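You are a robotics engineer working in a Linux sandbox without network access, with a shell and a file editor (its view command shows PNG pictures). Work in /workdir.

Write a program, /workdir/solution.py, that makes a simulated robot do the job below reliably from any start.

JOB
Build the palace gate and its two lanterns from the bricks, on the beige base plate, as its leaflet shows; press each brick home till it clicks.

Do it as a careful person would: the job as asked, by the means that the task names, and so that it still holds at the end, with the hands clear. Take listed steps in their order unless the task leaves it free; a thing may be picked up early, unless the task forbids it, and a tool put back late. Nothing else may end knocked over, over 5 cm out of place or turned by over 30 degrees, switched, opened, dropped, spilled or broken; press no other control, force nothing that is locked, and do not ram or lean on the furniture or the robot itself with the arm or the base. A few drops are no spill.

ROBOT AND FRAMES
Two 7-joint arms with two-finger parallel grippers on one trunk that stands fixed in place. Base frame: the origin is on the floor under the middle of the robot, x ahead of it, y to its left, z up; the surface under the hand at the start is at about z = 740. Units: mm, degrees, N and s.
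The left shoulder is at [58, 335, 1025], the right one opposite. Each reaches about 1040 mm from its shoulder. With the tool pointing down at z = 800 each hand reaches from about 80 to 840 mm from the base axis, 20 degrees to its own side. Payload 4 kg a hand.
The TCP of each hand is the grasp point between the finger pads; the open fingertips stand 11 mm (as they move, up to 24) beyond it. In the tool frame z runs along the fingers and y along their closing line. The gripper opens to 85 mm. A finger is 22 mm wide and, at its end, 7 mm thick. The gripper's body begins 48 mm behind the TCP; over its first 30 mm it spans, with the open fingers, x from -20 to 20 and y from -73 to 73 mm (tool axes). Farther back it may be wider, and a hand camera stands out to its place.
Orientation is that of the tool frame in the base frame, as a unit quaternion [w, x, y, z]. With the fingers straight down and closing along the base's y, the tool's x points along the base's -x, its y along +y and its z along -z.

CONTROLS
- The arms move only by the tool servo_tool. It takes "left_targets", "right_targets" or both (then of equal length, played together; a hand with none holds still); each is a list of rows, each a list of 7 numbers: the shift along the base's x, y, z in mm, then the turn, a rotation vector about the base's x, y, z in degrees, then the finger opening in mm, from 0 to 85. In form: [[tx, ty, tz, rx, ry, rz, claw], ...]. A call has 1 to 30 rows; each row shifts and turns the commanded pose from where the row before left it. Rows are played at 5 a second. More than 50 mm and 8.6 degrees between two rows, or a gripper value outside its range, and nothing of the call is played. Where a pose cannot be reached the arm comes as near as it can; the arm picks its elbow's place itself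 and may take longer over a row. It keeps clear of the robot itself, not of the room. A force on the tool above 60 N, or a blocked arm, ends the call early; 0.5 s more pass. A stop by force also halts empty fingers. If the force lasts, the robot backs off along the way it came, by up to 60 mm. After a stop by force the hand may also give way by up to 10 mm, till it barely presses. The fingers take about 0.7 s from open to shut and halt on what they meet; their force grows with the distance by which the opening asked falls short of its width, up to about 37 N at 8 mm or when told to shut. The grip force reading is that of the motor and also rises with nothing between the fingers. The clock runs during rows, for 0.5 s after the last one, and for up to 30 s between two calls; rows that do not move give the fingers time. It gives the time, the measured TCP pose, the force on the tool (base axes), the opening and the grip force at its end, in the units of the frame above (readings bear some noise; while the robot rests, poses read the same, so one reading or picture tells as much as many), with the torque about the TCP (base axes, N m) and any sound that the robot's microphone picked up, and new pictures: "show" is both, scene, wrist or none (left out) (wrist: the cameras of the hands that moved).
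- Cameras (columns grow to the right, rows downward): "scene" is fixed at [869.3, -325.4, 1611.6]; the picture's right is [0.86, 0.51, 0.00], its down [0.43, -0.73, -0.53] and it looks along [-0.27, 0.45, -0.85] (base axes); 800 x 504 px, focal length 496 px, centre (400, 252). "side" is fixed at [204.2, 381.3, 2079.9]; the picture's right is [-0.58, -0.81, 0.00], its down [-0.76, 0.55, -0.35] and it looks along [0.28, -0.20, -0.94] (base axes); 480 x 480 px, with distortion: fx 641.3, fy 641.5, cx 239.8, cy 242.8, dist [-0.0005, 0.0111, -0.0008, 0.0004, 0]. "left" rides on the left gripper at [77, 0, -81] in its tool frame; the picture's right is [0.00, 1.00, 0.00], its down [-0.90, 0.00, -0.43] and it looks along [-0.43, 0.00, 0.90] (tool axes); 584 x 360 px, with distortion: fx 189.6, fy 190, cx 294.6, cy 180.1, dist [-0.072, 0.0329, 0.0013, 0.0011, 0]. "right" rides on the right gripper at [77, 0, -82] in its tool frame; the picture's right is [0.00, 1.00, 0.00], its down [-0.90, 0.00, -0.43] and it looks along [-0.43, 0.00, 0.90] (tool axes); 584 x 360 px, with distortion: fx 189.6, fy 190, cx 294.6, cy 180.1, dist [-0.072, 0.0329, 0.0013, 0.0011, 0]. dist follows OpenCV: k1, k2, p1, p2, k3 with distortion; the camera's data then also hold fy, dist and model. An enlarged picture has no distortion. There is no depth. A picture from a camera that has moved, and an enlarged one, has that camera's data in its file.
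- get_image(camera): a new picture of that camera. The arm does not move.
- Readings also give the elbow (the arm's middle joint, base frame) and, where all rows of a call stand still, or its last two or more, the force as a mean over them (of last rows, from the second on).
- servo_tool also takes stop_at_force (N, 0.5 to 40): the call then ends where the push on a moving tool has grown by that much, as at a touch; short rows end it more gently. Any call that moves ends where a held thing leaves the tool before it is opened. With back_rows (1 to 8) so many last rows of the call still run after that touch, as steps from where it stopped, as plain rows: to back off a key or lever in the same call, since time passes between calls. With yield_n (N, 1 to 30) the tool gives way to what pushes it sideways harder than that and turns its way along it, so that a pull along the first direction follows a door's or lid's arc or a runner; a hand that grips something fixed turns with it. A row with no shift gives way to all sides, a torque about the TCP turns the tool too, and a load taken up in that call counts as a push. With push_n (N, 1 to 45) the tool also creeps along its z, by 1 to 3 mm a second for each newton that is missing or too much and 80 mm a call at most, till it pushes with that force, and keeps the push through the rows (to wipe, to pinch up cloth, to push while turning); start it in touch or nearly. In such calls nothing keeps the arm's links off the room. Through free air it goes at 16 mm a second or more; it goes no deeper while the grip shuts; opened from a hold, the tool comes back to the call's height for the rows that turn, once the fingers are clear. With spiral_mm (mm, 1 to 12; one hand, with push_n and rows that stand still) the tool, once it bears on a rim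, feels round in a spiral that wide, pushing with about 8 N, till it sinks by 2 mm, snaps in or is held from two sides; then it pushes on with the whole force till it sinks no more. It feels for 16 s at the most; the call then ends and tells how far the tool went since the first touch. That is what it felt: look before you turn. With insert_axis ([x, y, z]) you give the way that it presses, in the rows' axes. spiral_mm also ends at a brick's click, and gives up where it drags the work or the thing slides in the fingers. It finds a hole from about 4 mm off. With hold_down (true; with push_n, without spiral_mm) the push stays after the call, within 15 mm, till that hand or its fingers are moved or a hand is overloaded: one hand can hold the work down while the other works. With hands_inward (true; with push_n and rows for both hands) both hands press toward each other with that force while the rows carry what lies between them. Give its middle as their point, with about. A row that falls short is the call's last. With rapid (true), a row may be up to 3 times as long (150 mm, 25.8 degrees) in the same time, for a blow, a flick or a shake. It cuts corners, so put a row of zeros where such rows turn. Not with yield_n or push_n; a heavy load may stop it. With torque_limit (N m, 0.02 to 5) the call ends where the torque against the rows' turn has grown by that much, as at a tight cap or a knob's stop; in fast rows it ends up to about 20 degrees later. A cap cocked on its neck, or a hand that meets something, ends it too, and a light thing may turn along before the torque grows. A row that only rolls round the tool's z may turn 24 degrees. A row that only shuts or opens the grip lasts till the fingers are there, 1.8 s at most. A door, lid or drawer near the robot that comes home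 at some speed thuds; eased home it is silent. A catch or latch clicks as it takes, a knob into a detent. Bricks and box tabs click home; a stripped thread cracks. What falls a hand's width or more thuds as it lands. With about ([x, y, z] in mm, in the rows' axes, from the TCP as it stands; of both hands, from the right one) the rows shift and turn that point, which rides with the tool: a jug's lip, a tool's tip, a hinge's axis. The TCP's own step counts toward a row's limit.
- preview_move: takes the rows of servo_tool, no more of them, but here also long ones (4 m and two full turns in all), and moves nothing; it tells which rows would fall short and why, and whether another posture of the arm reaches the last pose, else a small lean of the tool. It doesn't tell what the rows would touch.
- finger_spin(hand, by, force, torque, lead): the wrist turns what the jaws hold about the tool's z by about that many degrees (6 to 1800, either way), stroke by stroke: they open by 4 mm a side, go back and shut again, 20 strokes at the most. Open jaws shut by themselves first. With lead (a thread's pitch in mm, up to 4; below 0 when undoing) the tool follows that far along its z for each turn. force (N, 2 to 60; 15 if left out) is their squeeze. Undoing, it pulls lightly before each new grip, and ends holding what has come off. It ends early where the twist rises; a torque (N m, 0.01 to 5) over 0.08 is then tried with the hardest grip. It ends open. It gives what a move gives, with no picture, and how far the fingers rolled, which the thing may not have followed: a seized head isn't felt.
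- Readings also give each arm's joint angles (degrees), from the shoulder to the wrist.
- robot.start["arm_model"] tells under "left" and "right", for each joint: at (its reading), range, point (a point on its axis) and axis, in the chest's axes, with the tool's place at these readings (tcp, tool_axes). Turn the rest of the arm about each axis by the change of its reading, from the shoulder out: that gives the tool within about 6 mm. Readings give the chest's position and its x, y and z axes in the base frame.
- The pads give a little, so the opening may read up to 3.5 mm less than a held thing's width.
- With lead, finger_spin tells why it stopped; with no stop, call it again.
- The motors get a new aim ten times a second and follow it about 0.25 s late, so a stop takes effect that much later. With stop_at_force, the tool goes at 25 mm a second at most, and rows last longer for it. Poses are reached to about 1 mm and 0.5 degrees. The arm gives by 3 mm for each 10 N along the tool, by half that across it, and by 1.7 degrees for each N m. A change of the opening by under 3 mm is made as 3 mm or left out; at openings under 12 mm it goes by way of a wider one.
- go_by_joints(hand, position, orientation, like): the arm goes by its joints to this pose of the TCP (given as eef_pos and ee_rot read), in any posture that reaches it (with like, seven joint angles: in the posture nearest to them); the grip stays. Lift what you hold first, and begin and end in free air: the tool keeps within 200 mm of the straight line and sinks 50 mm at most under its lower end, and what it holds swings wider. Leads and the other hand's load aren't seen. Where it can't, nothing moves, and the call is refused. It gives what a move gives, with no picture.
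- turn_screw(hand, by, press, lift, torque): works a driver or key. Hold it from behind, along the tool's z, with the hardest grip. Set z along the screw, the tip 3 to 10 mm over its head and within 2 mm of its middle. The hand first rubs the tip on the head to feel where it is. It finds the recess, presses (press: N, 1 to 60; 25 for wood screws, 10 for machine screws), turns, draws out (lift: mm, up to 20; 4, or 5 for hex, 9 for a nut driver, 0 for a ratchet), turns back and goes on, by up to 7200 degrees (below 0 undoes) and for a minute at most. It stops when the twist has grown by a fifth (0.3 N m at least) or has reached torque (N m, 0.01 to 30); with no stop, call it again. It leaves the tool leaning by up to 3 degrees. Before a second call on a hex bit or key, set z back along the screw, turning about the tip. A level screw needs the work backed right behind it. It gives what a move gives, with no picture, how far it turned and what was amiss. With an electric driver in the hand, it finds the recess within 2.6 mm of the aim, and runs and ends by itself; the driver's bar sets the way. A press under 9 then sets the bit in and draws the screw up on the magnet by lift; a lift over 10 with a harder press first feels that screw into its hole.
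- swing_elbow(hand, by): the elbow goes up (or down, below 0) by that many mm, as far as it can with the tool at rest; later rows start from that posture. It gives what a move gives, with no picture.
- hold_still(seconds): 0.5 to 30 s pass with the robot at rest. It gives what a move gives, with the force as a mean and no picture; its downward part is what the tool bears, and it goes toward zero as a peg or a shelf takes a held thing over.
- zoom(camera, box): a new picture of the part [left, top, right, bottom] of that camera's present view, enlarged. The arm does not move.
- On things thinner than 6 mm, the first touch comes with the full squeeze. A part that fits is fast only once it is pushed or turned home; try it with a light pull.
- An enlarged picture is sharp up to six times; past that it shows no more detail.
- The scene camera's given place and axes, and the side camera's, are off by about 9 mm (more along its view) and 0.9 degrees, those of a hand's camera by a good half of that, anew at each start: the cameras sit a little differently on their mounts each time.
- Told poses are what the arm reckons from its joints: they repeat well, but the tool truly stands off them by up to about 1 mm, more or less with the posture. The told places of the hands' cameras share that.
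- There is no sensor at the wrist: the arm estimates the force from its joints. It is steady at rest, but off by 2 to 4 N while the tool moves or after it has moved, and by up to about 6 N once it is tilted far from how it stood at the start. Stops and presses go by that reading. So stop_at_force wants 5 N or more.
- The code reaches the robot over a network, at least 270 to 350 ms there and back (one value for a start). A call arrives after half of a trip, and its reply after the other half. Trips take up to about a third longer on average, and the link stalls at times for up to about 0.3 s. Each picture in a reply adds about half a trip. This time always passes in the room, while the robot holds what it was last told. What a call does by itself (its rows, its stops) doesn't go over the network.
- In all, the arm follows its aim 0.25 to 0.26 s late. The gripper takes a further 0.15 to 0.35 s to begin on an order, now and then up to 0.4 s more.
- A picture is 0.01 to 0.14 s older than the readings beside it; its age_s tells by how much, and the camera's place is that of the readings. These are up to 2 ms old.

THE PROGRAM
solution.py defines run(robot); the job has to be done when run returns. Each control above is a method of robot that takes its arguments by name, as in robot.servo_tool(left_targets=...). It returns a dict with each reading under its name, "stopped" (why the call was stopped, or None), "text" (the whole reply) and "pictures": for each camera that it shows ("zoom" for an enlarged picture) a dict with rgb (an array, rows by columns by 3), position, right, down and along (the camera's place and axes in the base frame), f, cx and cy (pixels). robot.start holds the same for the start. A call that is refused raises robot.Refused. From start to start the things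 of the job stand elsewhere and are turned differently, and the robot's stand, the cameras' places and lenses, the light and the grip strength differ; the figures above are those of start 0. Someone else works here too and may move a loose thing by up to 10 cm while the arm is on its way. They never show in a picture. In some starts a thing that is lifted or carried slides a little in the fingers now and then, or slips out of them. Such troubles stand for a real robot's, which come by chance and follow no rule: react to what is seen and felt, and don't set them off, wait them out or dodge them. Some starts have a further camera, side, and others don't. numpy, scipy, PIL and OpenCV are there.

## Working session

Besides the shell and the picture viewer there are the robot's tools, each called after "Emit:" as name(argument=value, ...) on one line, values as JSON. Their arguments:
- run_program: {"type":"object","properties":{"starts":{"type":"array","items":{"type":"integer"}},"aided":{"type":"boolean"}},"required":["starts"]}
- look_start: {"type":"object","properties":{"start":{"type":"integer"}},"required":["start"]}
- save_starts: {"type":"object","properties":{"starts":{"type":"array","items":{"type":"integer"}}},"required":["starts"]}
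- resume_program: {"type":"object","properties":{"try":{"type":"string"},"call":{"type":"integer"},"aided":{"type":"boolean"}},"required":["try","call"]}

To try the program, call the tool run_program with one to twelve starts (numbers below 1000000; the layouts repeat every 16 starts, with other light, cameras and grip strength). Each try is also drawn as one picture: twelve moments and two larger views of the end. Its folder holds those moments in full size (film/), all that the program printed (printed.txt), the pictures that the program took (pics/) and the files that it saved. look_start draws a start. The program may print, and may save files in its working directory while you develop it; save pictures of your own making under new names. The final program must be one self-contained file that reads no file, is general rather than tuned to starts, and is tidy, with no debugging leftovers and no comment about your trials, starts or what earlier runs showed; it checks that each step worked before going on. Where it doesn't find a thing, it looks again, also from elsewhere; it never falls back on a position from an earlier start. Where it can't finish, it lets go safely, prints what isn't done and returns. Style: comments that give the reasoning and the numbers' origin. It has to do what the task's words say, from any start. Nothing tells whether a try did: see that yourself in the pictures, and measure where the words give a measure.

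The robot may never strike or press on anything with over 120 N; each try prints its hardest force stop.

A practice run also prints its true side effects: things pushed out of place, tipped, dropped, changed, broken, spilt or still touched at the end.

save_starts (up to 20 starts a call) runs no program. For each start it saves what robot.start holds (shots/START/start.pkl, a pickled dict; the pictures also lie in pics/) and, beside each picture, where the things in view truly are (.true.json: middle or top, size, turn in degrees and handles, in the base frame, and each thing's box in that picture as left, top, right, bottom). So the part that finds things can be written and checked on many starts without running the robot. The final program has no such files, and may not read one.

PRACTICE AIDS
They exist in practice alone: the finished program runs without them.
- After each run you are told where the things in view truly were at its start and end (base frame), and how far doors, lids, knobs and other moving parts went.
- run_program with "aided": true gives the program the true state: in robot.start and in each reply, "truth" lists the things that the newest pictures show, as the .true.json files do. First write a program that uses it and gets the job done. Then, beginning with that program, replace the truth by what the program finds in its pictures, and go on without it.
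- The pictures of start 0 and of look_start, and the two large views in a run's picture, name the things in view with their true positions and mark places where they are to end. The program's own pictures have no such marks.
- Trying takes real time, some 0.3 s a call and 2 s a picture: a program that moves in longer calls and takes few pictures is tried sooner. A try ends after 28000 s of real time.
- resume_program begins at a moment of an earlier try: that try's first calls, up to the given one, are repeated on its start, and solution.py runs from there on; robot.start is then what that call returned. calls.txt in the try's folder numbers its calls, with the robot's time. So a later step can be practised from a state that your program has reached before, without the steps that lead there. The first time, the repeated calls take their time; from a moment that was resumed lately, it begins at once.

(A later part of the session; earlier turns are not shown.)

```bash
cd /workdir; python3 -c "
import json,glob,pickle
import numpy as np
for s in range(16):
    things={}
    for f in glob.glob(f'shots/{s}/pics/*.true.json'):
        for t in json.load(open(f))['things']:
            things[(t['name'],tuple(t['centre']))]=t
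    d=pickle.load(open(f'shots/{s}/start.pkl','rb'))
    print('start',s,list(d['pictures']),d['left_eef_pos'],d['right_eef_pos'],d['chest position'], d['pictures']['scene']['position'], d['pictures']['scene']['f'], d['pictures']['left']['f'])
    for k,t in sorted(things.items()):
        print('   ',t['name'],t['centre'],t['size'],t['yaw'],t['tilt'],t['foot_top_z'])
"
python3 -c "
import pickle,cv2,numpy as np
import os
os.makedirs('/workdir/v',exist_ok=True)
for g in range(4):
    ims=[pickle.load(open(f'/workdir/shots/{s}/start.pkl','rb'))['pictures']['scene']['rgb'] for s in range(4*g,4*g+4)]
    print([i.shape for i in ims])
    im=np.vstack([np.hstack(ims[:2]),np.hstack(ims[2:])])
    cv2.imwrite(f'/workdir/v/scene{g}.png',im[:,:,::-1])
"
```

```text
start 0 ['scene', 'right', 'left', 'side'] [477.8, 257.4, 1043.0] [518.0, -163.3, 1024.7] [-0.2, 0.1, 1024.8] [ 869.3 -325.4 1611.6] 496.0 189.6
    beige base plate [576.0, 76.0, 745.0] [160.0, 128.0, 11.0] 169.0 0 [740.0, 751.0]
    black two-by-three sloped brick [447.0, 40.0, 752.0] [48.0, 32.0, 23.0] 78.0 0 [740.0, 763.0]
    black two-by-three sloped brick [584.0, 410.0, 752.0] [48.0, 32.0, 23.0] 98.0 0 [740.0, 763.0]
    black two-by-three sloped brick [678.0, 500.0, 752.0] [48.0, 32.0, 23.0] 5.0 0 [740.0, 763.0]
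    black two-by-three sloped brick [768.0, 39.0, 752.0] [48.0, 32.0, 23.0] -94.0 0 [740.0, 763.0]
    grey two-by-three brick [501.0, -57.0, 752.0] [48.0, 32.0, 23.0] 68.0 0 [740.0, 763.0]
    grey two-by-three brick [749.0, 281.0, 752.0] [48.0, 32.0, 23.0] 160.0 0 [740.0, 763.0]
    red two-by-two brick [428.0, -36.0, 752.0] [32.0, 32.0, 23.0] -76.0 0 [740.0, 763.0]
    red two-by-two brick [435.0, 297.0, 752.0] [32.0, 32.0, 23.0] 77.0 0 [740.0, 763.0]
    red two-by-two brick [604.0, -92.0, 752.0] [32.0, 32.0, 23.0] -91.0 0 [740.0, 763.0]
    red two-by-two brick [686.0, -240.0, 752.0] [32.0, 32.0, 23.0] -106.0 0 [740.0, 763.0]
    teal two-by-four brick [513.0, 393.0, 752.0] [64.0, 32.0, 23.0] -52.0 0 [740.0, 763.0]
    teal two-by-six brick [760.0, 439.0, 752.0] [96.0, 32.0, 23.0] 83.0 0 [740.0, 763.0]
    white round brick [517.0, 268.0, 752.0] [32.0, 32.0, 23.0] 72.0 0 [740.0, 763.0]
    yellow round brick [643.0, -156.0, 752.0] [32.0, 32.0, 23.0] -91.0 0 [740.0, 763.0]
    yellow two-by-two brick [662.0, -97.0, 752.0] [32.0, 32.0, 23.0] -74.0 0 [740.0, 763.0]
start 1 ['scene', 'right', 'left', 'side'] [480.3, 253.2, 1039.8] [432.5, -156.4, 1055.3] [-0.2, -0.0, 1024.7] [ 620.9 -630.7 1418.2] 574.9 189.6
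    beige base plate [696.0, -33.0, 745.0] [160.0, 128.0, 11.0] 157.0 0 [740.0, 751.0]
    black two-by-three sloped brick [605.0, 113.0, 752.0] [48.0, 32.0, 23.0] 96.0 0 [740.0, 763.0]
    black two-by-three sloped brick [750.0, 192.0, 752.0] [48.0, 32.0, 23.0] 71.0 0 [740.0, 763.0]
    black two-by-three sloped brick [759.0, 368.0, 752.0] [48.0, 32.0, 23.0] 50.0 0 [740.0, 763.0]
    black two-by-three sloped brick [791.0, -211.0, 752.0] [48.0, 32.0, 23.0] 97.0 0 [740.0, 763.0]
    grey two-by-three brick [451.0, -25.0, 752.0] [48.0, 32.0, 23.0] 55.0 0 [740.0, 763.0]
    grey two-by-three brick [673.0, 123.0, 752.0] [48.0, 32.0, 23.0] 127.0 0 [740.0, 763.0]
    red two-by-two brick [488.0, -154.0, 752.0] [32.0, 32.0, 23.0] -100.0 0 [740.0, 763.0]
    red two-by-two brick [537.0, -41.0, 752.0] [32.0, 32.0, 23.0] -51.0 0 [740.0, 763.0]
    red two-by-two brick [561.0, 331.0, 752.0] [32.0, 32.0, 23.0] 87.0 0 [740.0, 763.0]
    red two-by-two brick [662.0, -188.0, 752.0] [32.0, 32.0, 23.0] -103.0 0 [740.0, 763.0]
    teal two-by-four brick [533.0, 193.0, 752.0] [64.0, 32.0, 23.0] -92.0 0 [740.0, 763.0]
    teal two-by-six brick [675.0, 417.0, 752.0] [96.0, 32.0, 23.0] 110.0 0 [740.0, 763.0]
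    white round brick [783.0, 268.0, 752.0] [32.0, 32.0, 23.0] 151.0 0 [740.0, 763.0]
    yellow round brick [597.0, -292.0, 752.0] [32.0, 32.0, 23.0] -135.0 0 [740.0, 763.0]
    yellow two-by-two brick [564.0, -209.0, 752.0] [32.0, 32.0, 23.0] -62.0 0 [740.0, 763.0]
start 2 ['scene', 'right', 'left', 'side'] [501.4, 209.9, 995.6] [482.7, -249.6, 1047.4] [0.0, 0.1, 1024.6] [ 341.2 -962.4 1567.6] 692.4 189.6
    beige base plate [605.0, 16.0, 745.0] [160.0, 128.0, 11.0] 79.0 0 [740.0, 751.0]
    black two-by-three sloped brick [449.0, 87.0, 752.0] [48.0, 32.0, 23.0] 150.0 0 [740.0, 763.0]
    black two-by-three sloped brick [499.0, -311.0, 752.0] [48.0, 32.0, 23.0] -138.0 0 [740.0, 763.0]
    black two-by-three sloped brick [525.0, 181.0, 752.0] [48.0, 32.0, 23.0] -30.0 0 [740.0, 763.0]
    black two-by-three sloped brick [708.0, 156.0, 752.0] [48.0, 32.0, 23.0] 43.0 0 [740.0, 763.0]
    grey two-by-three brick [438.0, 336.0, 752.0] [48.0, 32.0, 23.0] 41.0 0 [740.0, 763.0]
    grey two-by-three brick [461.0, -56.0, 752.0] [48.0, 32.0, 23.0] 158.0 0 [740.0, 763.0]
    red two-by-two brick [438.0, -156.0, 752.0] [32.0, 32.0, 23.0] -67.0 0 [740.0, 763.0]
    red two-by-two brick [456.0, 237.0, 752.0] [32.0, 32.0, 23.0] 95.0 0 [740.0, 763.0]
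    red two-by-two brick [546.0, -145.0, 752.0] [32.0, 32.0, 23.0] -108.0 0 [740.0, 763.0]
    red two-by-two brick [651.0, -116.0, 752.0] [32.0, 32.0, 23.0] -127.0 0 [740.0, 763.0]
    teal two-by-four brick [561.0, 262.0, 752.0] [64.0, 32.0, 23.0] -124.0 0 [740.0, 763.0]
    teal two-by-six brick [751.0, 252.0, 752.0] [96.0, 32.0, 23.0] 96.0 0 [740.0, 763.0]
    white round brick [736.0, 410.0, 752.0] [32.0, 32.0, 23.0] -65.0 0 [740.0, 763.0]
    yellow round brick [773.0, -82.0, 752.0] [32.0, 32.0, 23.0] 1.0 0 [740.0, 763.0]
    yellow two-by-two brick [667.0, -252.0, 752.0] [32.0, 32.0, 23.0] -116.0 0 [740.0, 763.0]
start 3 ['scene', 'right', 'left', 'side'] [494.5, 226.2, 1005.1] [420.0, -186.4, 1066.6] [0.1, -0.1, 1024.7] [ -22.9 -298.2 1608. ] 554.3 189.6
    beige base plate [527.0, 78.0, 745.0] [160.0, 128.0, 11.0] 103.0 0 [740.0, 751.0]
    black two-by-three sloped brick [400.0, 162.0, 752.0] [48.0, 32.0, 23.0] -64.0 0 [740.0, 763.0]
    black two-by-three sloped brick [444.0, 356.0, 752.0] [48.0, 32.0, 23.0] 98.0 0 [740.0, 763.0]
    black two-by-three sloped brick [659.0, -78.0, 752.0] [48.0, 32.0, 23.0] -178.0 0 [740.0, 763.0]
    black two-by-three sloped brick [677.0, 298.0, 752.0] [48.0, 32.0, 23.0] -93.0 0 [740.0, 763.0]
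    grey two-by-three brick [479.0, -53.0, 752.0] [48.0, 32.0, 23.0] 176.0 0 [740.0, 763.0]
    grey two-by-three brick [782.0, 397.0, 752.0] [48.0, 32.0, 23.0] -129.0 0 [740.0, 763.0]
    red two-by-two brick [389.0, 255.0, 752.0] [32.0, 32.0, 23.0] 72.0 0 [740.0, 763.0]
    red two-by-two brick [412.0, -73.0, 752.0] [32.0, 32.0, 23.0] -85.0 0 [740.0, 763.0]
    red two-by-two brick [557.0, -138.0, 752.0] [32.0, 32.0, 23.0] -96.0 0 [740.0, 763.0]
    red two-by-two brick [590.0, -200.0, 752.0] [32.0, 32.0, 23.0] -89.0 0 [740.0, 763.0]
    teal two-by-four brick [466.0, 280.0, 752.0] [64.0, 32.0, 23.0] -77.0 0 [740.0, 763.0]
    teal two-by-six brick [521.0, 416.0, 752.0] [96.0, 32.0, 23.0] 74.0 0 [740.0, 763.0]
    white round brick [317.0, 352.0, 752.0] [32.0, 32.0, 23.0] -30.0 0 [740.0, 763.0]
    yellow round brick [667.0, 75.0, 752.0] [32.0, 32.0, 23.0] -96.0 0 [740.0, 763.0]
    yellow two-by-two brick [461.0, -160.0, 752.0] [32.0, 32.0, 23.0] -110.0 0 [740.0, 763.0]
start 4 ['scene', 'right', 'left', 'side'] [426.7, 171.8, 1084.7] [501.1, -212.0, 1059.5] [-0.0, 0.0, 1025.1] [ -38.7 -332.2 1427.9] 586.0 189.6
    beige base plate [660.0, 67.0, 745.0] [160.0, 128.0, 11.0] 3.0 0 [740.0, 751.0]
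    black two-by-three sloped brick [437.0, 231.0, 752.0] [48.0, 32.0, 23.0] 147.0 0 [740.0, 763.0]
    black two-by-three sloped brick [454.0, 333.0, 752.0] [48.0, 32.0, 23.0] -47.0 0 [740.0, 763.0]
    black two-by-three sloped brick [478.0, -13.0, 752.0] [48.0, 32.0, 23.0] 113.0 0 [740.0, 763.0]
    black two-by-three sloped brick [747.0, 307.0, 752.0] [48.0, 32.0, 23.0] 76.0 0 [740.0, 763.0]
    grey two-by-three brick [495.0, 145.0, 752.0] [48.0, 32.0, 23.0] -30.0 0 [740.0, 763.0]
    grey two-by-three brick [715.0, -81.0, 752.0] [48.0, 32.0, 23.0] 161.0 0 [740.0, 763.0]
    red two-by-two brick [436.0, -139.0, 752.0] [32.0, 32.0, 23.0] -108.0 0 [740.0, 763.0]
    red two-by-two brick [504.0, 238.0, 752.0] [32.0, 32.0, 23.0] 102.0 0 [740.0, 763.0]
    red two-by-two brick [538.0, -182.0, 752.0] [32.0, 32.0, 23.0] -62.0 0 [740.0, 763.0]
    red two-by-two brick [612.0, -315.0, 752.0] [32.0, 32.0, 23.0] -117.0 0 [740.0, 763.0]
    teal two-by-four brick [561.0, 257.0, 752.0] [64.0, 32.0, 23.0] -83.0 0 [740.0, 763.0]
    teal two-by-six brick [634.0, 421.0, 752.0] [96.0, 32.0, 23.0] 87.0 0 [740.0, 763.0]
    white round brick [521.0, 328.0, 752.0] [32.0, 32.0, 23.0] -55.0 0 [740.0, 763.0]
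    yellow round brick [448.0, -293.0, 752.0] [32.0, 32.0, 23.0] -9.0 0 [740.0, 763.0]
    yellow two-by-two brick [527.0, -120.0, 752.0] [32.0, 32.0, 23.0] -87.0 0 [740.0, 763.0]
start 5 ['scene', 'right', 'left', 'side'] [493.7, 227.1, 1049.7] [448.7, -100.1, 1051.5] [0.1, -0.0, 1024.8] [ 802.  -439.1 1521.4] 575.5 189.6
    beige base plate [636.0, 105.0, 745.0] [160.0, 128.0, 11.0] 71.0 0 [740.0, 751.0]
    black two-by-three sloped brick [436.0, 319.0, 752.0] [48.0, 32.0, 23.0] 3.0 0 [740.0, 763.0]
    black two-by-three sloped brick [508.0, -54.0, 752.0] [48.0, 32.0, 23.0] -105.0 0 [740.0, 763.0]
    black two-by-three sloped brick [769.0, 421.0, 752.0] [48.0, 32.0, 23.0] -8.0 0 [740.0, 763.0]
    black two-by-three sloped brick [791.0, 90.0, 752.0] [48.0, 32.0, 23.0] -155.0 0 [740.0, 763.0]
    grey two-by-three brick [430.0, -135.0, 752.0] [48.0, 32.0, 23.0] -120.0 0 [740.0, 763.0]
    grey two-by-three brick [560.0, 369.0, 752.0] [48.0, 32.0, 23.0] -141.0 0 [740.0, 763.0]
    red two-by-two brick [487.0, 257.0, 752.0] [32.0, 32.0, 23.0] 69.0 0 [740.0, 763.0]
    red two-by-two brick [497.0, -118.0, 752.0] [32.0, 32.0, 23.0] -107.0 0 [740.0, 763.0]
    red two-by-two brick [591.0, -36.0, 752.0] [32.0, 32.0, 23.0] -113.0 0 [740.0, 763.0]
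    red two-by-two brick [672.0, -50.0, 752.0] [32.0, 32.0, 23.0] -86.0 0 [740.0, 763.0]
    teal two-by-four brick [627.0, 365.0, 752.0] [64.0, 32.0, 23.0] -88.0 0 [740.0, 763.0]
    teal two-by-six brick [696.0, 446.0, 752.0] [96.0, 32.0, 23.0] 108.0 0 [740.0, 763.0]
    white round brick [738.0, 272.0, 752.0] [32.0, 32.0, 23.0] -44.0 0 [740.0, 763.0]
    yellow round brick [506.0, 13.0, 752.0] [32.0, 32.0, 23.0] 129.0 0 [740.0, 763.0]
    yellow two-by-two brick [699.0, -158.0, 752.0] [32.0, 32.0, 23.0] -53.0 0 [740.0, 763.0]
start 6 ['scene', 'right', 'left', 'side'] [523.0, 272.8, 996.1] [508.1, -192.8, 1010.8] [-0.1, 0.1, 1024.8] [ 389.4 -716.2 1351.2] 618.2 189.6
    beige base plate [542.0, 28.0, 745.0] [160.0, 128.0, 11.0] 139.0 0 [740.0, 751.0]
    black two-by-three sloped brick [428.0, -261.0, 752.0] [48.0, 32.0, 23.0] -57.0 0 [740.0, 763.0]
    black two-by-three sloped brick [433.0, 414.0, 752.0] [48.0, 32.0, 23.0] 44.0 0 [740.0, 763.0]
    black two-by-three sloped brick [567.0, 221.0, 752.0] [48.0, 32.0, 23.0] -118.0 0 [740.0, 763.0]
    black two-by-three sloped brick [720.0, 87.0, 752.0] [48.0, 32.0, 23.0] -95.0 0 [740.0, 763.0]
    grey two-by-three brick [690.0, -337.0, 752.0] [48.0, 32.0, 23.0] 62.0 0 [740.0, 763.0]
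    grey two-by-three brick [788.0, 144.0, 752.0] [48.0, 32.0, 23.0] -48.0 0 [740.0, 763.0]
    red two-by-two brick [443.0, 177.0, 752.0] [32.0, 32.0, 23.0] 100.0 0 [740.0, 763.0]
    red two-by-two brick [520.0, -188.0, 752.0] [32.0, 32.0, 23.0] -78.0 0 [740.0, 763.0]
    red two-by-two brick [608.0, -291.0, 752.0] [32.0, 32.0, 23.0] -91.0 0 [740.0, 763.0]
    red two-by-two brick [610.0, -171.0, 752.0] [32.0, 32.0, 23.0] -100.0 0 [740.0, 763.0]
    teal two-by-four brick [668.0, 353.0, 752.0] [64.0, 32.0, 23.0] -96.0 0 [740.0, 763.0]
    teal two-by-six brick [586.0, 413.0, 752.0] [96.0, 32.0, 23.0] 110.0 0 [740.0, 763.0]
    white round brick [800.0, 331.0, 752.0] [32.0, 32.0, 23.0] 30.0 0 [740.0, 763.0]
    yellow round brick [497.0, -325.0, 752.0] [32.0, 32.0, 23.0] -37.0 0 [740.0, 763.0]
    yellow two-by-two brick [663.0, -110.0, 752.0] [32.0, 32.0, 23.0] -125.0 0 [740.0, 763.0]
start 7 ['scene', 'right', 'left', 'side'] [442.0, 125.3, 1049.2] [500.6, -210.8, 1003.9] [-0.0, -0.1, 1024.7] [ 947.1 -618.4 1361.7] 608.9 189.6
    beige base plate [661.0, -18.0, 745.0] [160.0, 128.0, 11.0] 11.0 0 [740.0, 751.0]
    black two-by-three sloped brick [435.0, 164.0, 752.0] [48.0, 32.0, 23.0] 153.0 0 [740.0, 763.0]
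    black two-by-three sloped brick [439.0, -28.0, 752.0] [48.0, 32.0, 23.0] 83.0 0 [740.0, 763.0]
    black two-by-three sloped brick [594.0, 442.0, 752.0] [48.0, 32.0, 23.0] -83.0 0 [740.0, 763.0]
    black two-by-three sloped brick [702.0, 171.0, 752.0] [48.0, 32.0, 23.0] 22.0 0 [740.0, 763.0]
    grey two-by-three brick [474.0, 341.0, 752.0] [48.0, 32.0, 23.0] 122.0 0 [740.0, 763.0]
    grey two-by-three brick [497.0, 78.0, 752.0] [48.0, 32.0, 23.0] -161.0 0 [740.0, 763.0]
    red two-by-two brick [429.0, -232.0, 752.0] [32.0, 32.0, 23.0] -72.0 0 [740.0, 763.0]
    red two-by-two brick [460.0, 266.0, 752.0] [32.0, 32.0, 23.0] 86.0 0 [740.0, 763.0]
    red two-by-two brick [534.0, -94.0, 752.0] [32.0, 32.0, 23.0] -91.0 0 [740.0, 763.0]
    red two-by-two brick [563.0, -167.0, 752.0] [32.0, 32.0, 23.0] -112.0 0 [740.0, 763.0]
    teal two-by-four brick [624.0, 311.0, 752.0] [64.0, 32.0, 23.0] -66.0 0 [740.0, 763.0]
    teal two-by-six brick [770.0, 289.0, 752.0] [96.0, 32.0, 23.0] 81.0 0 [740.0, 763.0]
    white round brick [528.0, 214.0, 752.0] [32.0, 32.0, 23.0] 4.0 0 [740.0, 763.0]
    yellow round brick [551.0, 149.0, 752.0] [32.0, 32.0, 23.0] -25.0 0 [740.0, 763.0]
    yellow two-by-two brick [648.0, -135.0, 752.0] [32.0, 32.0, 23.0] -55.0 0 [740.0, 763.0]
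start 8 ['scene', 'right', 'left', 'side'] [488.2, 393.6, 987.7] [373.4, -47.5, 1087.4] [-0.2, 0.1, 1024.9] [ 273.5 -514.5 1482.7] 547.3 189.6
    beige base plate [590.0, 141.0, 745.0] [160.0, 128.0, 11.0] -173.0 0 [740.0, 751.0]
    black two-by-three sloped brick [460.0, 259.0, 752.0] [48.0, 32.0, 23.0] -134.0 0 [740.0, 763.0]
    black two-by-three sloped brick [561.0, -258.0, 752.0] [48.0, 32.0, 23.0] -71.0 0 [740.0, 763.0]
    black two-by-three sloped brick [716.0, 435.0, 752.0] [48.0, 32.0, 23.0] -64.0 0 [740.0, 763.0]
    black two-by-three sloped brick [740.0, 359.0, 752.0] [48.0, 32.0, 23.0] 49.0 0 [740.0, 763.0]
    grey two-by-three brick [382.0, 90.0, 752.0] [48.0, 32.0, 23.0] -9.0 0 [740.0, 763.0]
    grey two-by-three brick [562.0, 518.0, 752.0] [48.0, 32.0, 23.0] -109.0 0 [740.0, 763.0]
    red two-by-two brick [474.0, -52.0, 752.0] [32.0, 32.0, 23.0] -65.0 0 [740.0, 763.0]
    red two-by-two brick [527.0, 30.0, 752.0] [32.0, 32.0, 23.0] -115.0 0 [740.0, 763.0]
    red two-by-two brick [568.0, 282.0, 752.0] [32.0, 32.0, 23.0] 76.0 0 [740.0, 763.0]
    red two-by-two brick [577.0, -82.0, 752.0] [32.0, 32.0, 23.0] -60.0 0 [740.0, 763.0]
    teal two-by-four brick [531.0, 429.0, 752.0] [64.0, 32.0, 23.0] -91.0 0 [740.0, 763.0]
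    teal two-by-six brick [639.0, 475.0, 752.0] [96.0, 32.0, 23.0] 95.0 0 [740.0, 763.0]
    white round brick [488.0, 337.0, 752.0] [32.0, 32.0, 23.0] -101.0 0 [740.0, 763.0]
    yellow round brick [725.0, 193.0, 752.0] [32.0, 32.0, 23.0] 100.0 0 [740.0, 763.0]
    yellow two-by-two brick [587.0, -155.0, 752.0] [32.0, 32.0, 23.0] -92.0 0 [740.0, 763.0]
start 9 ['scene', 'right', 'left', 'side'] [432.5, 156.7, 1056.0] [456.8, -293.7, 1053.7] [0.0, 0.1, 1024.9] [  61.4 -358.6 1582.4] 587.2 189.6
    beige base plate [595.0, 90.0, 745.0] [160.0, 128.0, 11.0] 0.0 0 [740.0, 751.0]
    black two-by-three sloped brick [443.0, 63.0, 752.0] [48.0, 32.0, 23.0] -160.0 0 [740.0, 763.0]
    black two-by-three sloped brick [509.0, -33.0, 752.0] [48.0, 32.0, 23.0] 55.0 0 [740.0, 763.0]
    black two-by-three sloped brick [629.0, -30.0, 752.0] [48.0, 32.0, 23.0] -176.0 0 [740.0, 763.0]
    black two-by-three sloped brick [859.0, 416.0, 752.0] [48.0, 32.0, 23.0] 88.0 0 [740.0, 763.0]
    grey two-by-three brick [597.0, -107.0, 752.0] [48.0, 32.0, 23.0] -158.0 0 [740.0, 763.0]
    grey two-by-three brick [799.0, 258.0, 752.0] [48.0, 32.0, 23.0] 111.0 0 [740.0, 763.0]
    red two-by-two brick [450.0, -119.0, 752.0] [32.0, 32.0, 23.0] -86.0 0 [740.0, 763.0]
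    red two-by-two brick [453.0, 255.0, 752.0] [32.0, 32.0, 23.0] 80.0 0 [740.0, 763.0]
    red two-by-two brick [616.0, -225.0, 752.0] [32.0, 32.0, 23.0] -81.0 0 [740.0, 763.0]
    red two-by-two brick [688.0, -152.0, 752.0] [32.0, 32.0, 23.0] -94.0 0 [740.0, 763.0]
    teal two-by-four brick [602.0, 358.0, 752.0] [64.0, 32.0, 23.0] -92.0 0 [740.0, 763.0]
    teal two-by-six brick [694.0, 378.0, 752.0] [96.0, 32.0, 23.0] 98.0 0 [740.0, 763.0]
    white round brick [563.0, 455.0, 752.0] [32.0, 32.0, 23.0] -46.0 0 [740.0, 763.0]
    yellow round brick [754.0, 72.0, 752.0] [32.0, 32.0, 23.0] -141.0 0 [740.0, 763.0]
    yellow two-by-two brick [609.0, -284.0, 752.0] [32.0, 32.0, 23.0] -87.0 0 [740.0, 763.0]
start 10 ['scene', 'right', 'left', 'side'] [440.8, 131.8, 1047.9] [503.5, -205.5, 991.3] [0.0, -0.1, 1024.9] [ 934.  -493.9 1493.3] 529.8 189.6
    beige base plate [588.0, -9.0, 745.0] [160.0, 128.0, 11.0] -59.0 0 [740.0, 751.0]
    black two-by-three sloped brick [382.0, 340.0, 752.0] [48.0, 32.0, 23.0] -172.0 0 [740.0, 763.0]
    black two-by-three sloped brick [386.0, -17.0, 752.0] [48.0, 32.0, 23.0] 119.0 0 [740.0, 763.0]
    black two-by-three sloped brick [427.0, -108.0, 752.0] [48.0, 32.0, 23.0] 25.0 0 [740.0, 763.0]
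    black two-by-three sloped brick [643.0, 324.0, 752.0] [48.0, 32.0, 23.0] -82.0 0 [740.0, 763.0]
    grey two-by-three brick [505.0, -388.0, 752.0] [48.0, 32.0, 23.0] -154.0 0 [740.0, 763.0]
    grey two-by-three brick [516.0, 144.0, 752.0] [48.0, 32.0, 23.0] 95.0 0 [740.0, 763.0]
    red two-by-two brick [357.0, -103.0, 752.0] [32.0, 32.0, 23.0] -72.0 0 [740.0, 763.0]
    red two-by-two brick [371.0, 273.0, 752.0] [32.0, 32.0, 23.0] 97.0 0 [740.0, 763.0]
    red two-by-two brick [396.0, -296.0, 752.0] [32.0, 32.0, 23.0] -102.0 0 [740.0, 763.0]
    red two-by-two brick [568.0, -186.0, 752.0] [32.0, 32.0, 23.0] -93.0 0 [740.0, 763.0]
    teal two-by-four brick [459.0, 254.0, 752.0] [64.0, 32.0, 23.0] -106.0 0 [740.0, 763.0]
    teal two-by-six brick [556.0, 414.0, 752.0] [96.0, 32.0, 23.0] 110.0 0 [740.0, 763.0]
    white round brick [378.0, 177.0, 752.0] [32.0, 32.0, 23.0] 164.0 0 [740.0, 763.0]
    yellow round brick [636.0, -151.0, 752.0] [32.0, 32.0, 23.0] 112.0 0 [740.0, 763.0]
    yellow two-by-two brick [514.0, -290.0, 752.0] [32.0, 32.0, 23.0] -105.0 0 [740.0, 763.0]
start 11 ['scene', 'right', 'left', 'side'] [547.2, 306.9, 983.2] [491.9, -231.2, 1036.7] [0.1, 0.0, 1024.9] [ 166.  -323.7 1682.2] 566.2 189.6
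    beige base plate [639.0, -78.0, 745.0] [160.0, 128.0, 11.0] -90.0 0 [740.0, 751.0]
    black two-by-three sloped brick [352.0, 118.0, 752.0] [48.0, 32.0, 23.0] 121.0 0 [740.0, 763.0]
    black two-by-three sloped brick [358.0, -55.0, 752.0] [48.0, 32.0, 23.0] 138.0 0 [740.0, 763.0]
    black two-by-three sloped brick [419.0, 157.0, 752.0] [48.0, 32.0, 23.0] 93.0 0 [740.0, 763.0]
    black two-by-three sloped brick [708.0, 282.0, 752.0] [48.0, 32.0, 23.0] 130.0 0 [740.0, 763.0]
    grey two-by-three brick [435.0, 84.0, 752.0] [48.0, 32.0, 23.0] 85.0 0 [740.0, 763.0]
    grey two-by-three brick [752.0, 483.0, 752.0] [48.0, 32.0, 23.0] -64.0 0 [740.0, 763.0]
    red two-by-two brick [357.0, 329.0, 752.0] [32.0, 32.0, 23.0] 75.0 0 [740.0, 763.0]
    red two-by-two brick [400.0, -119.0, 752.0] [32.0, 32.0, 23.0] -104.0 0 [740.0, 763.0]
    red two-by-two brick [486.0, 4.0, 752.0] [32.0, 32.0, 23.0] -93.0 0 [740.0, 763.0]
    red two-by-two brick [509.0, -111.0, 752.0] [32.0, 32.0, 23.0] -77.0 0 [740.0, 763.0]
    teal two-by-four brick [473.0, 404.0, 752.0] [64.0, 32.0, 23.0] -106.0 0 [740.0, 763.0]
    teal two-by-six brick [677.0, 388.0, 752.0] [96.0, 32.0, 23.0] 79.0 0 [740.0, 763.0]
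    white round brick [595.0, 401.0, 752.0] [32.0, 32.0, 23.0] 51.0 0 [740.0, 763.0]
    yellow round brick [326.0, -131.0, 752.0] [32.0, 32.0, 23.0] 129.0 0 [740.0, 763.0]
    yellow two-by-two brick [586.0, -200.0, 752.0] [32.0, 32.0, 23.0] -76.0 0 [740.0, 763.0]
start 12 ['scene', 'right', 'left', 'side'] [510.9, 184.3, 987.8] [499.6, -214.3, 1016.0] [0.2, 0.1, 1025.0] [  267.6 -1273.7  1840.4] 692.4 189.6
    beige base plate [674.0, 26.0, 745.0] [160.0, 128.0, 11.0] -95.0 0 [740.0, 751.0]
    black two-by-three sloped brick [420.0, 102.0, 752.0] [48.0, 32.0, 23.0] 95.0 0 [740.0, 763.0]
    black two-by-three sloped brick [469.0, -57.0, 752.0] [48.0, 32.0, 23.0] 164.0 0 [740.0, 763.0]
    black two-by-three sloped brick [521.0, 46.0, 752.0] [48.0, 32.0, 23.0] -10.0 0 [740.0, 763.0]
    black two-by-three sloped brick [670.0, -241.0, 752.0] [48.0, 32.0, 23.0] -98.0 0 [740.0, 763.0]
    grey two-by-three brick [549.0, 118.0, 752.0] [48.0, 32.0, 23.0] -115.0 0 [740.0, 763.0]
    grey two-by-three brick [806.0, 390.0, 752.0] [48.0, 32.0, 23.0] -94.0 0 [740.0, 763.0]
    red two-by-two brick [467.0, 289.0, 752.0] [32.0, 32.0, 23.0] 61.0 0 [740.0, 763.0]
    red two-by-two brick [473.0, -188.0, 752.0] [32.0, 32.0, 23.0] -76.0 0 [740.0, 763.0]
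    red two-by-two brick [483.0, -122.0, 752.0] [32.0, 32.0, 23.0] -111.0 0 [740.0, 763.0]
    red two-by-two brick [566.0, -309.0, 752.0] [32.0, 32.0, 23.0] -120.0 0 [740.0, 763.0]
    teal two-by-four brick [566.0, 309.0, 752.0] [64.0, 32.0, 23.0] -88.0 0 [740.0, 763.0]
    teal two-by-six brick [639.0, 400.0, 752.0] [96.0, 32.0, 23.0] 102.0 0 [740.0, 763.0]
    white round brick [588.0, 223.0, 752.0] [32.0, 32.0, 23.0] -98.0 0 [740.0, 763.0]
    yellow round brick [504.0, -281.0, 752.0] [32.0, 32.0, 23.0] -55.0 0 [740.0, 763.0]
    yellow two-by-two brick [562.0, -146.0, 752.0] [32.0, 32.0, 23.0] -102.0 0 [740.0, 763.0]
start 13 ['scene', 'right', 'left', 'side'] [481.8, 252.1, 1002.0] [525.5, -136.6, 993.4] [-0.1, -0.2, 1024.8] [ 977.8 -308.7 1492.3] 546.7 189.6
    beige base plate [559.0, 64.0, 745.0] [160.0, 128.0, 11.0] -62.0 0 [740.0, 751.0]
    black two-by-three sloped brick [388.0, 182.0, 752.0] [48.0, 32.0, 23.0] 17.0 0 [740.0, 763.0]
    black two-by-three sloped brick [443.0, 248.0, 752.0] [48.0, 32.0, 23.0] -18.0 0 [740.0, 763.0]
    black two-by-three sloped brick [702.0, 206.0, 752.0] [48.0, 32.0, 23.0] 97.0 0 [740.0, 763.0]
    black two-by-three sloped brick [736.0, -80.0, 752.0] [48.0, 32.0, 23.0] 124.0 0 [740.0, 763.0]
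    grey two-by-three brick [506.0, -148.0, 752.0] [48.0, 32.0, 23.0] -70.0 0 [740.0, 763.0]
    grey two-by-three brick [786.0, 403.0, 752.0] [48.0, 32.0, 23.0] -58.0 0 [740.0, 763.0]
    red two-by-two brick [422.0, -90.0, 752.0] [32.0, 32.0, 23.0] -105.0 0 [740.0, 763.0]
    red two-by-two brick [494.0, 307.0, 752.0] [32.0, 32.0, 23.0] 98.0 0 [740.0, 763.0]
    red two-by-two brick [544.0, -87.0, 752.0] [32.0, 32.0, 23.0] -79.0 0 [740.0, 763.0]
    red two-by-two brick [639.0, -153.0, 752.0] [32.0, 32.0, 23.0] -107.0 0 [740.0, 763.0]
    teal two-by-four brick [464.0, 391.0, 752.0] [64.0, 32.0, 23.0] -112.0 0 [740.0, 763.0]
    teal two-by-six brick [644.0, 456.0, 752.0] [96.0, 32.0, 23.0] 87.0 0 [740.0, 763.0]
    white round brick [516.0, 215.0, 752.0] [32.0, 32.0, 23.0] -119.0 0 [740.0, 763.0]
    yellow round brick [717.0, 73.0, 752.0] [32.0, 32.0, 23.0] 114.0 0 [740.0, 763.0]
    yellow two-by-two brick [654.0, -97.0, 752.0] [32.0, 32.0, 23.0] -76.0 0 [740.0, 763.0]
start 14 ['scene', 'right', 'left', 'side'] [482.4, 250.3, 1042.9] [534.7, -94.2, 1001.7] [-0.0, 0.1, 1024.9] [ 320.7 -601.8 1497. ] 571.5 189.6
    beige base plate [525.0, 148.0, 745.0] [160.0, 128.0, 11.0] 0.0 0 [740.0, 751.0]
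    black two-by-three sloped brick [338.0, 32.0, 752.0] [48.0, 32.0, 23.0] 148.0 0 [740.0, 763.0]
    black two-by-three sloped brick [350.0, 244.0, 752.0] [48.0, 32.0, 23.0] 137.0 0 [740.0, 763.0]
    black two-by-three sloped brick [435.0, 19.0, 752.0] [48.0, 32.0, 23.0] 68.0 0 [740.0, 763.0]
    black two-by-three sloped brick [513.0, 463.0, 752.0] [48.0, 32.0, 23.0] 159.0 0 [740.0, 763.0]
    grey two-by-three brick [617.0, -182.0, 752.0] [48.0, 32.0, 23.0] 0.0 0 [740.0, 763.0]
    grey two-by-three brick [619.0, 470.0, 752.0] [48.0, 32.0, 23.0] -66.0 0 [740.0, 763.0]
    red two-by-two brick [444.0, 385.0, 752.0] [32.0, 32.0, 23.0] 53.0 0 [740.0, 763.0]
    red two-by-two brick [497.0, -208.0, 752.0] [32.0, 32.0, 23.0] -87.0 0 [740.0, 763.0]
    red two-by-two brick [505.0, -22.0, 752.0] [32.0, 32.0, 23.0] -102.0 0 [740.0, 763.0]
    red two-by-two brick [529.0, -87.0, 752.0] [32.0, 32.0, 23.0] -106.0 0 [740.0, 763.0]
    teal two-by-four brick [464.0, 304.0, 752.0] [64.0, 32.0, 23.0] -71.0 0 [740.0, 763.0]
    teal two-by-six brick [697.0, 420.0, 752.0] [96.0, 32.0, 23.0] 77.0 0 [740.0, 763.0]
    white round brick [420.0, 483.0, 752.0] [32.0, 32.0, 23.0] 126.0 0 [740.0, 763.0]
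    yellow round brick [549.0, -335.0, 752.0] [32.0, 32.0, 23.0] 94.0 0 [740.0, 763.0]
    yellow two-by-two brick [395.0, -76.0, 752.0] [32.0, 32.0, 23.0] -120.0 0 [740.0, 763.0]
start 15 ['scene', 'right', 'left', 'side'] [515.2, 173.5, 1021.7] [516.1, -171.1, 1037.6] [-0.1, -0.1, 1024.5] [ 912.1 -746.9 1850.3] 692.4 189.6
    beige base plate [547.0, 4.0, 745.0] [160.0, 128.0, 11.0] -138.0 0 [740.0, 751.0]
    black two-by-three sloped brick [496.0, 162.0, 752.0] [48.0, 32.0, 23.0] 115.0 0 [740.0, 763.0]
    black two-by-three sloped brick [712.0, 374.0, 752.0] [48.0, 32.0, 23.0] 129.0 0 [740.0, 763.0]
    black two-by-three sloped brick [760.0, 10.0, 752.0] [48.0, 32.0, 23.0] 150.0 0 [740.0, 763.0]
    black two-by-three sloped brick [766.0, 121.0, 752.0] [48.0, 32.0, 23.0] 60.0 0 [740.0, 763.0]
    grey two-by-three brick [554.0, -376.0, 752.0] [48.0, 32.0, 23.0] -59.0 0 [740.0, 763.0]
    grey two-by-three brick [627.0, 313.0, 752.0] [48.0, 32.0, 23.0] 88.0 0 [740.0, 763.0]
    red two-by-two brick [476.0, -147.0, 752.0] [32.0, 32.0, 23.0] -94.0 0 [740.0, 763.0]
    red two-by-two brick [568.0, -157.0, 752.0] [32.0, 32.0, 23.0] -75.0 0 [740.0, 763.0]
    red two-by-two brick [605.0, -290.0, 752.0] [32.0, 32.0, 23.0] -77.0 0 [740.0, 763.0]
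    red two-by-two brick [636.0, 179.0, 752.0] [32.0, 32.0, 23.0] 64.0 0 [740.0, 763.0]
    teal two-by-four brick [550.0, 291.0, 752.0] [64.0, 32.0, 23.0] -85.0 0 [740.0, 763.0]
    teal two-by-six brick [623.0, 417.0, 752.0] [96.0, 32.0, 23.0] 67.0 0 [740.0, 763.0]
    white round brick [509.0, 394.0, 752.0] [32.0, 32.0, 23.0] -69.0 0 [740.0, 763.0]
    yellow round brick [464.0, -296.0, 752.0] [32.0, 32.0, 23.0] -110.0 0 [740.0, 763.0]
    yellow two-by-two brick [613.0, -211.0, 752.0] [32.0, 32.0, 23.0] -89.0 0 [740.0, 763.0]
[(504, 800, 3), (504, 800, 3), (504, 800, 3), (504, 800, 3)]
[(504, 800, 3), (504, 800, 3), (504, 800, 3), (504, 800, 3)]
[(504, 800, 3), (504, 800, 3), (504, 800, 3), (504, 800, 3)]
[(504, 800, 3), (504, 800, 3), (504, 800, 3), (504, 800, 3)]
```

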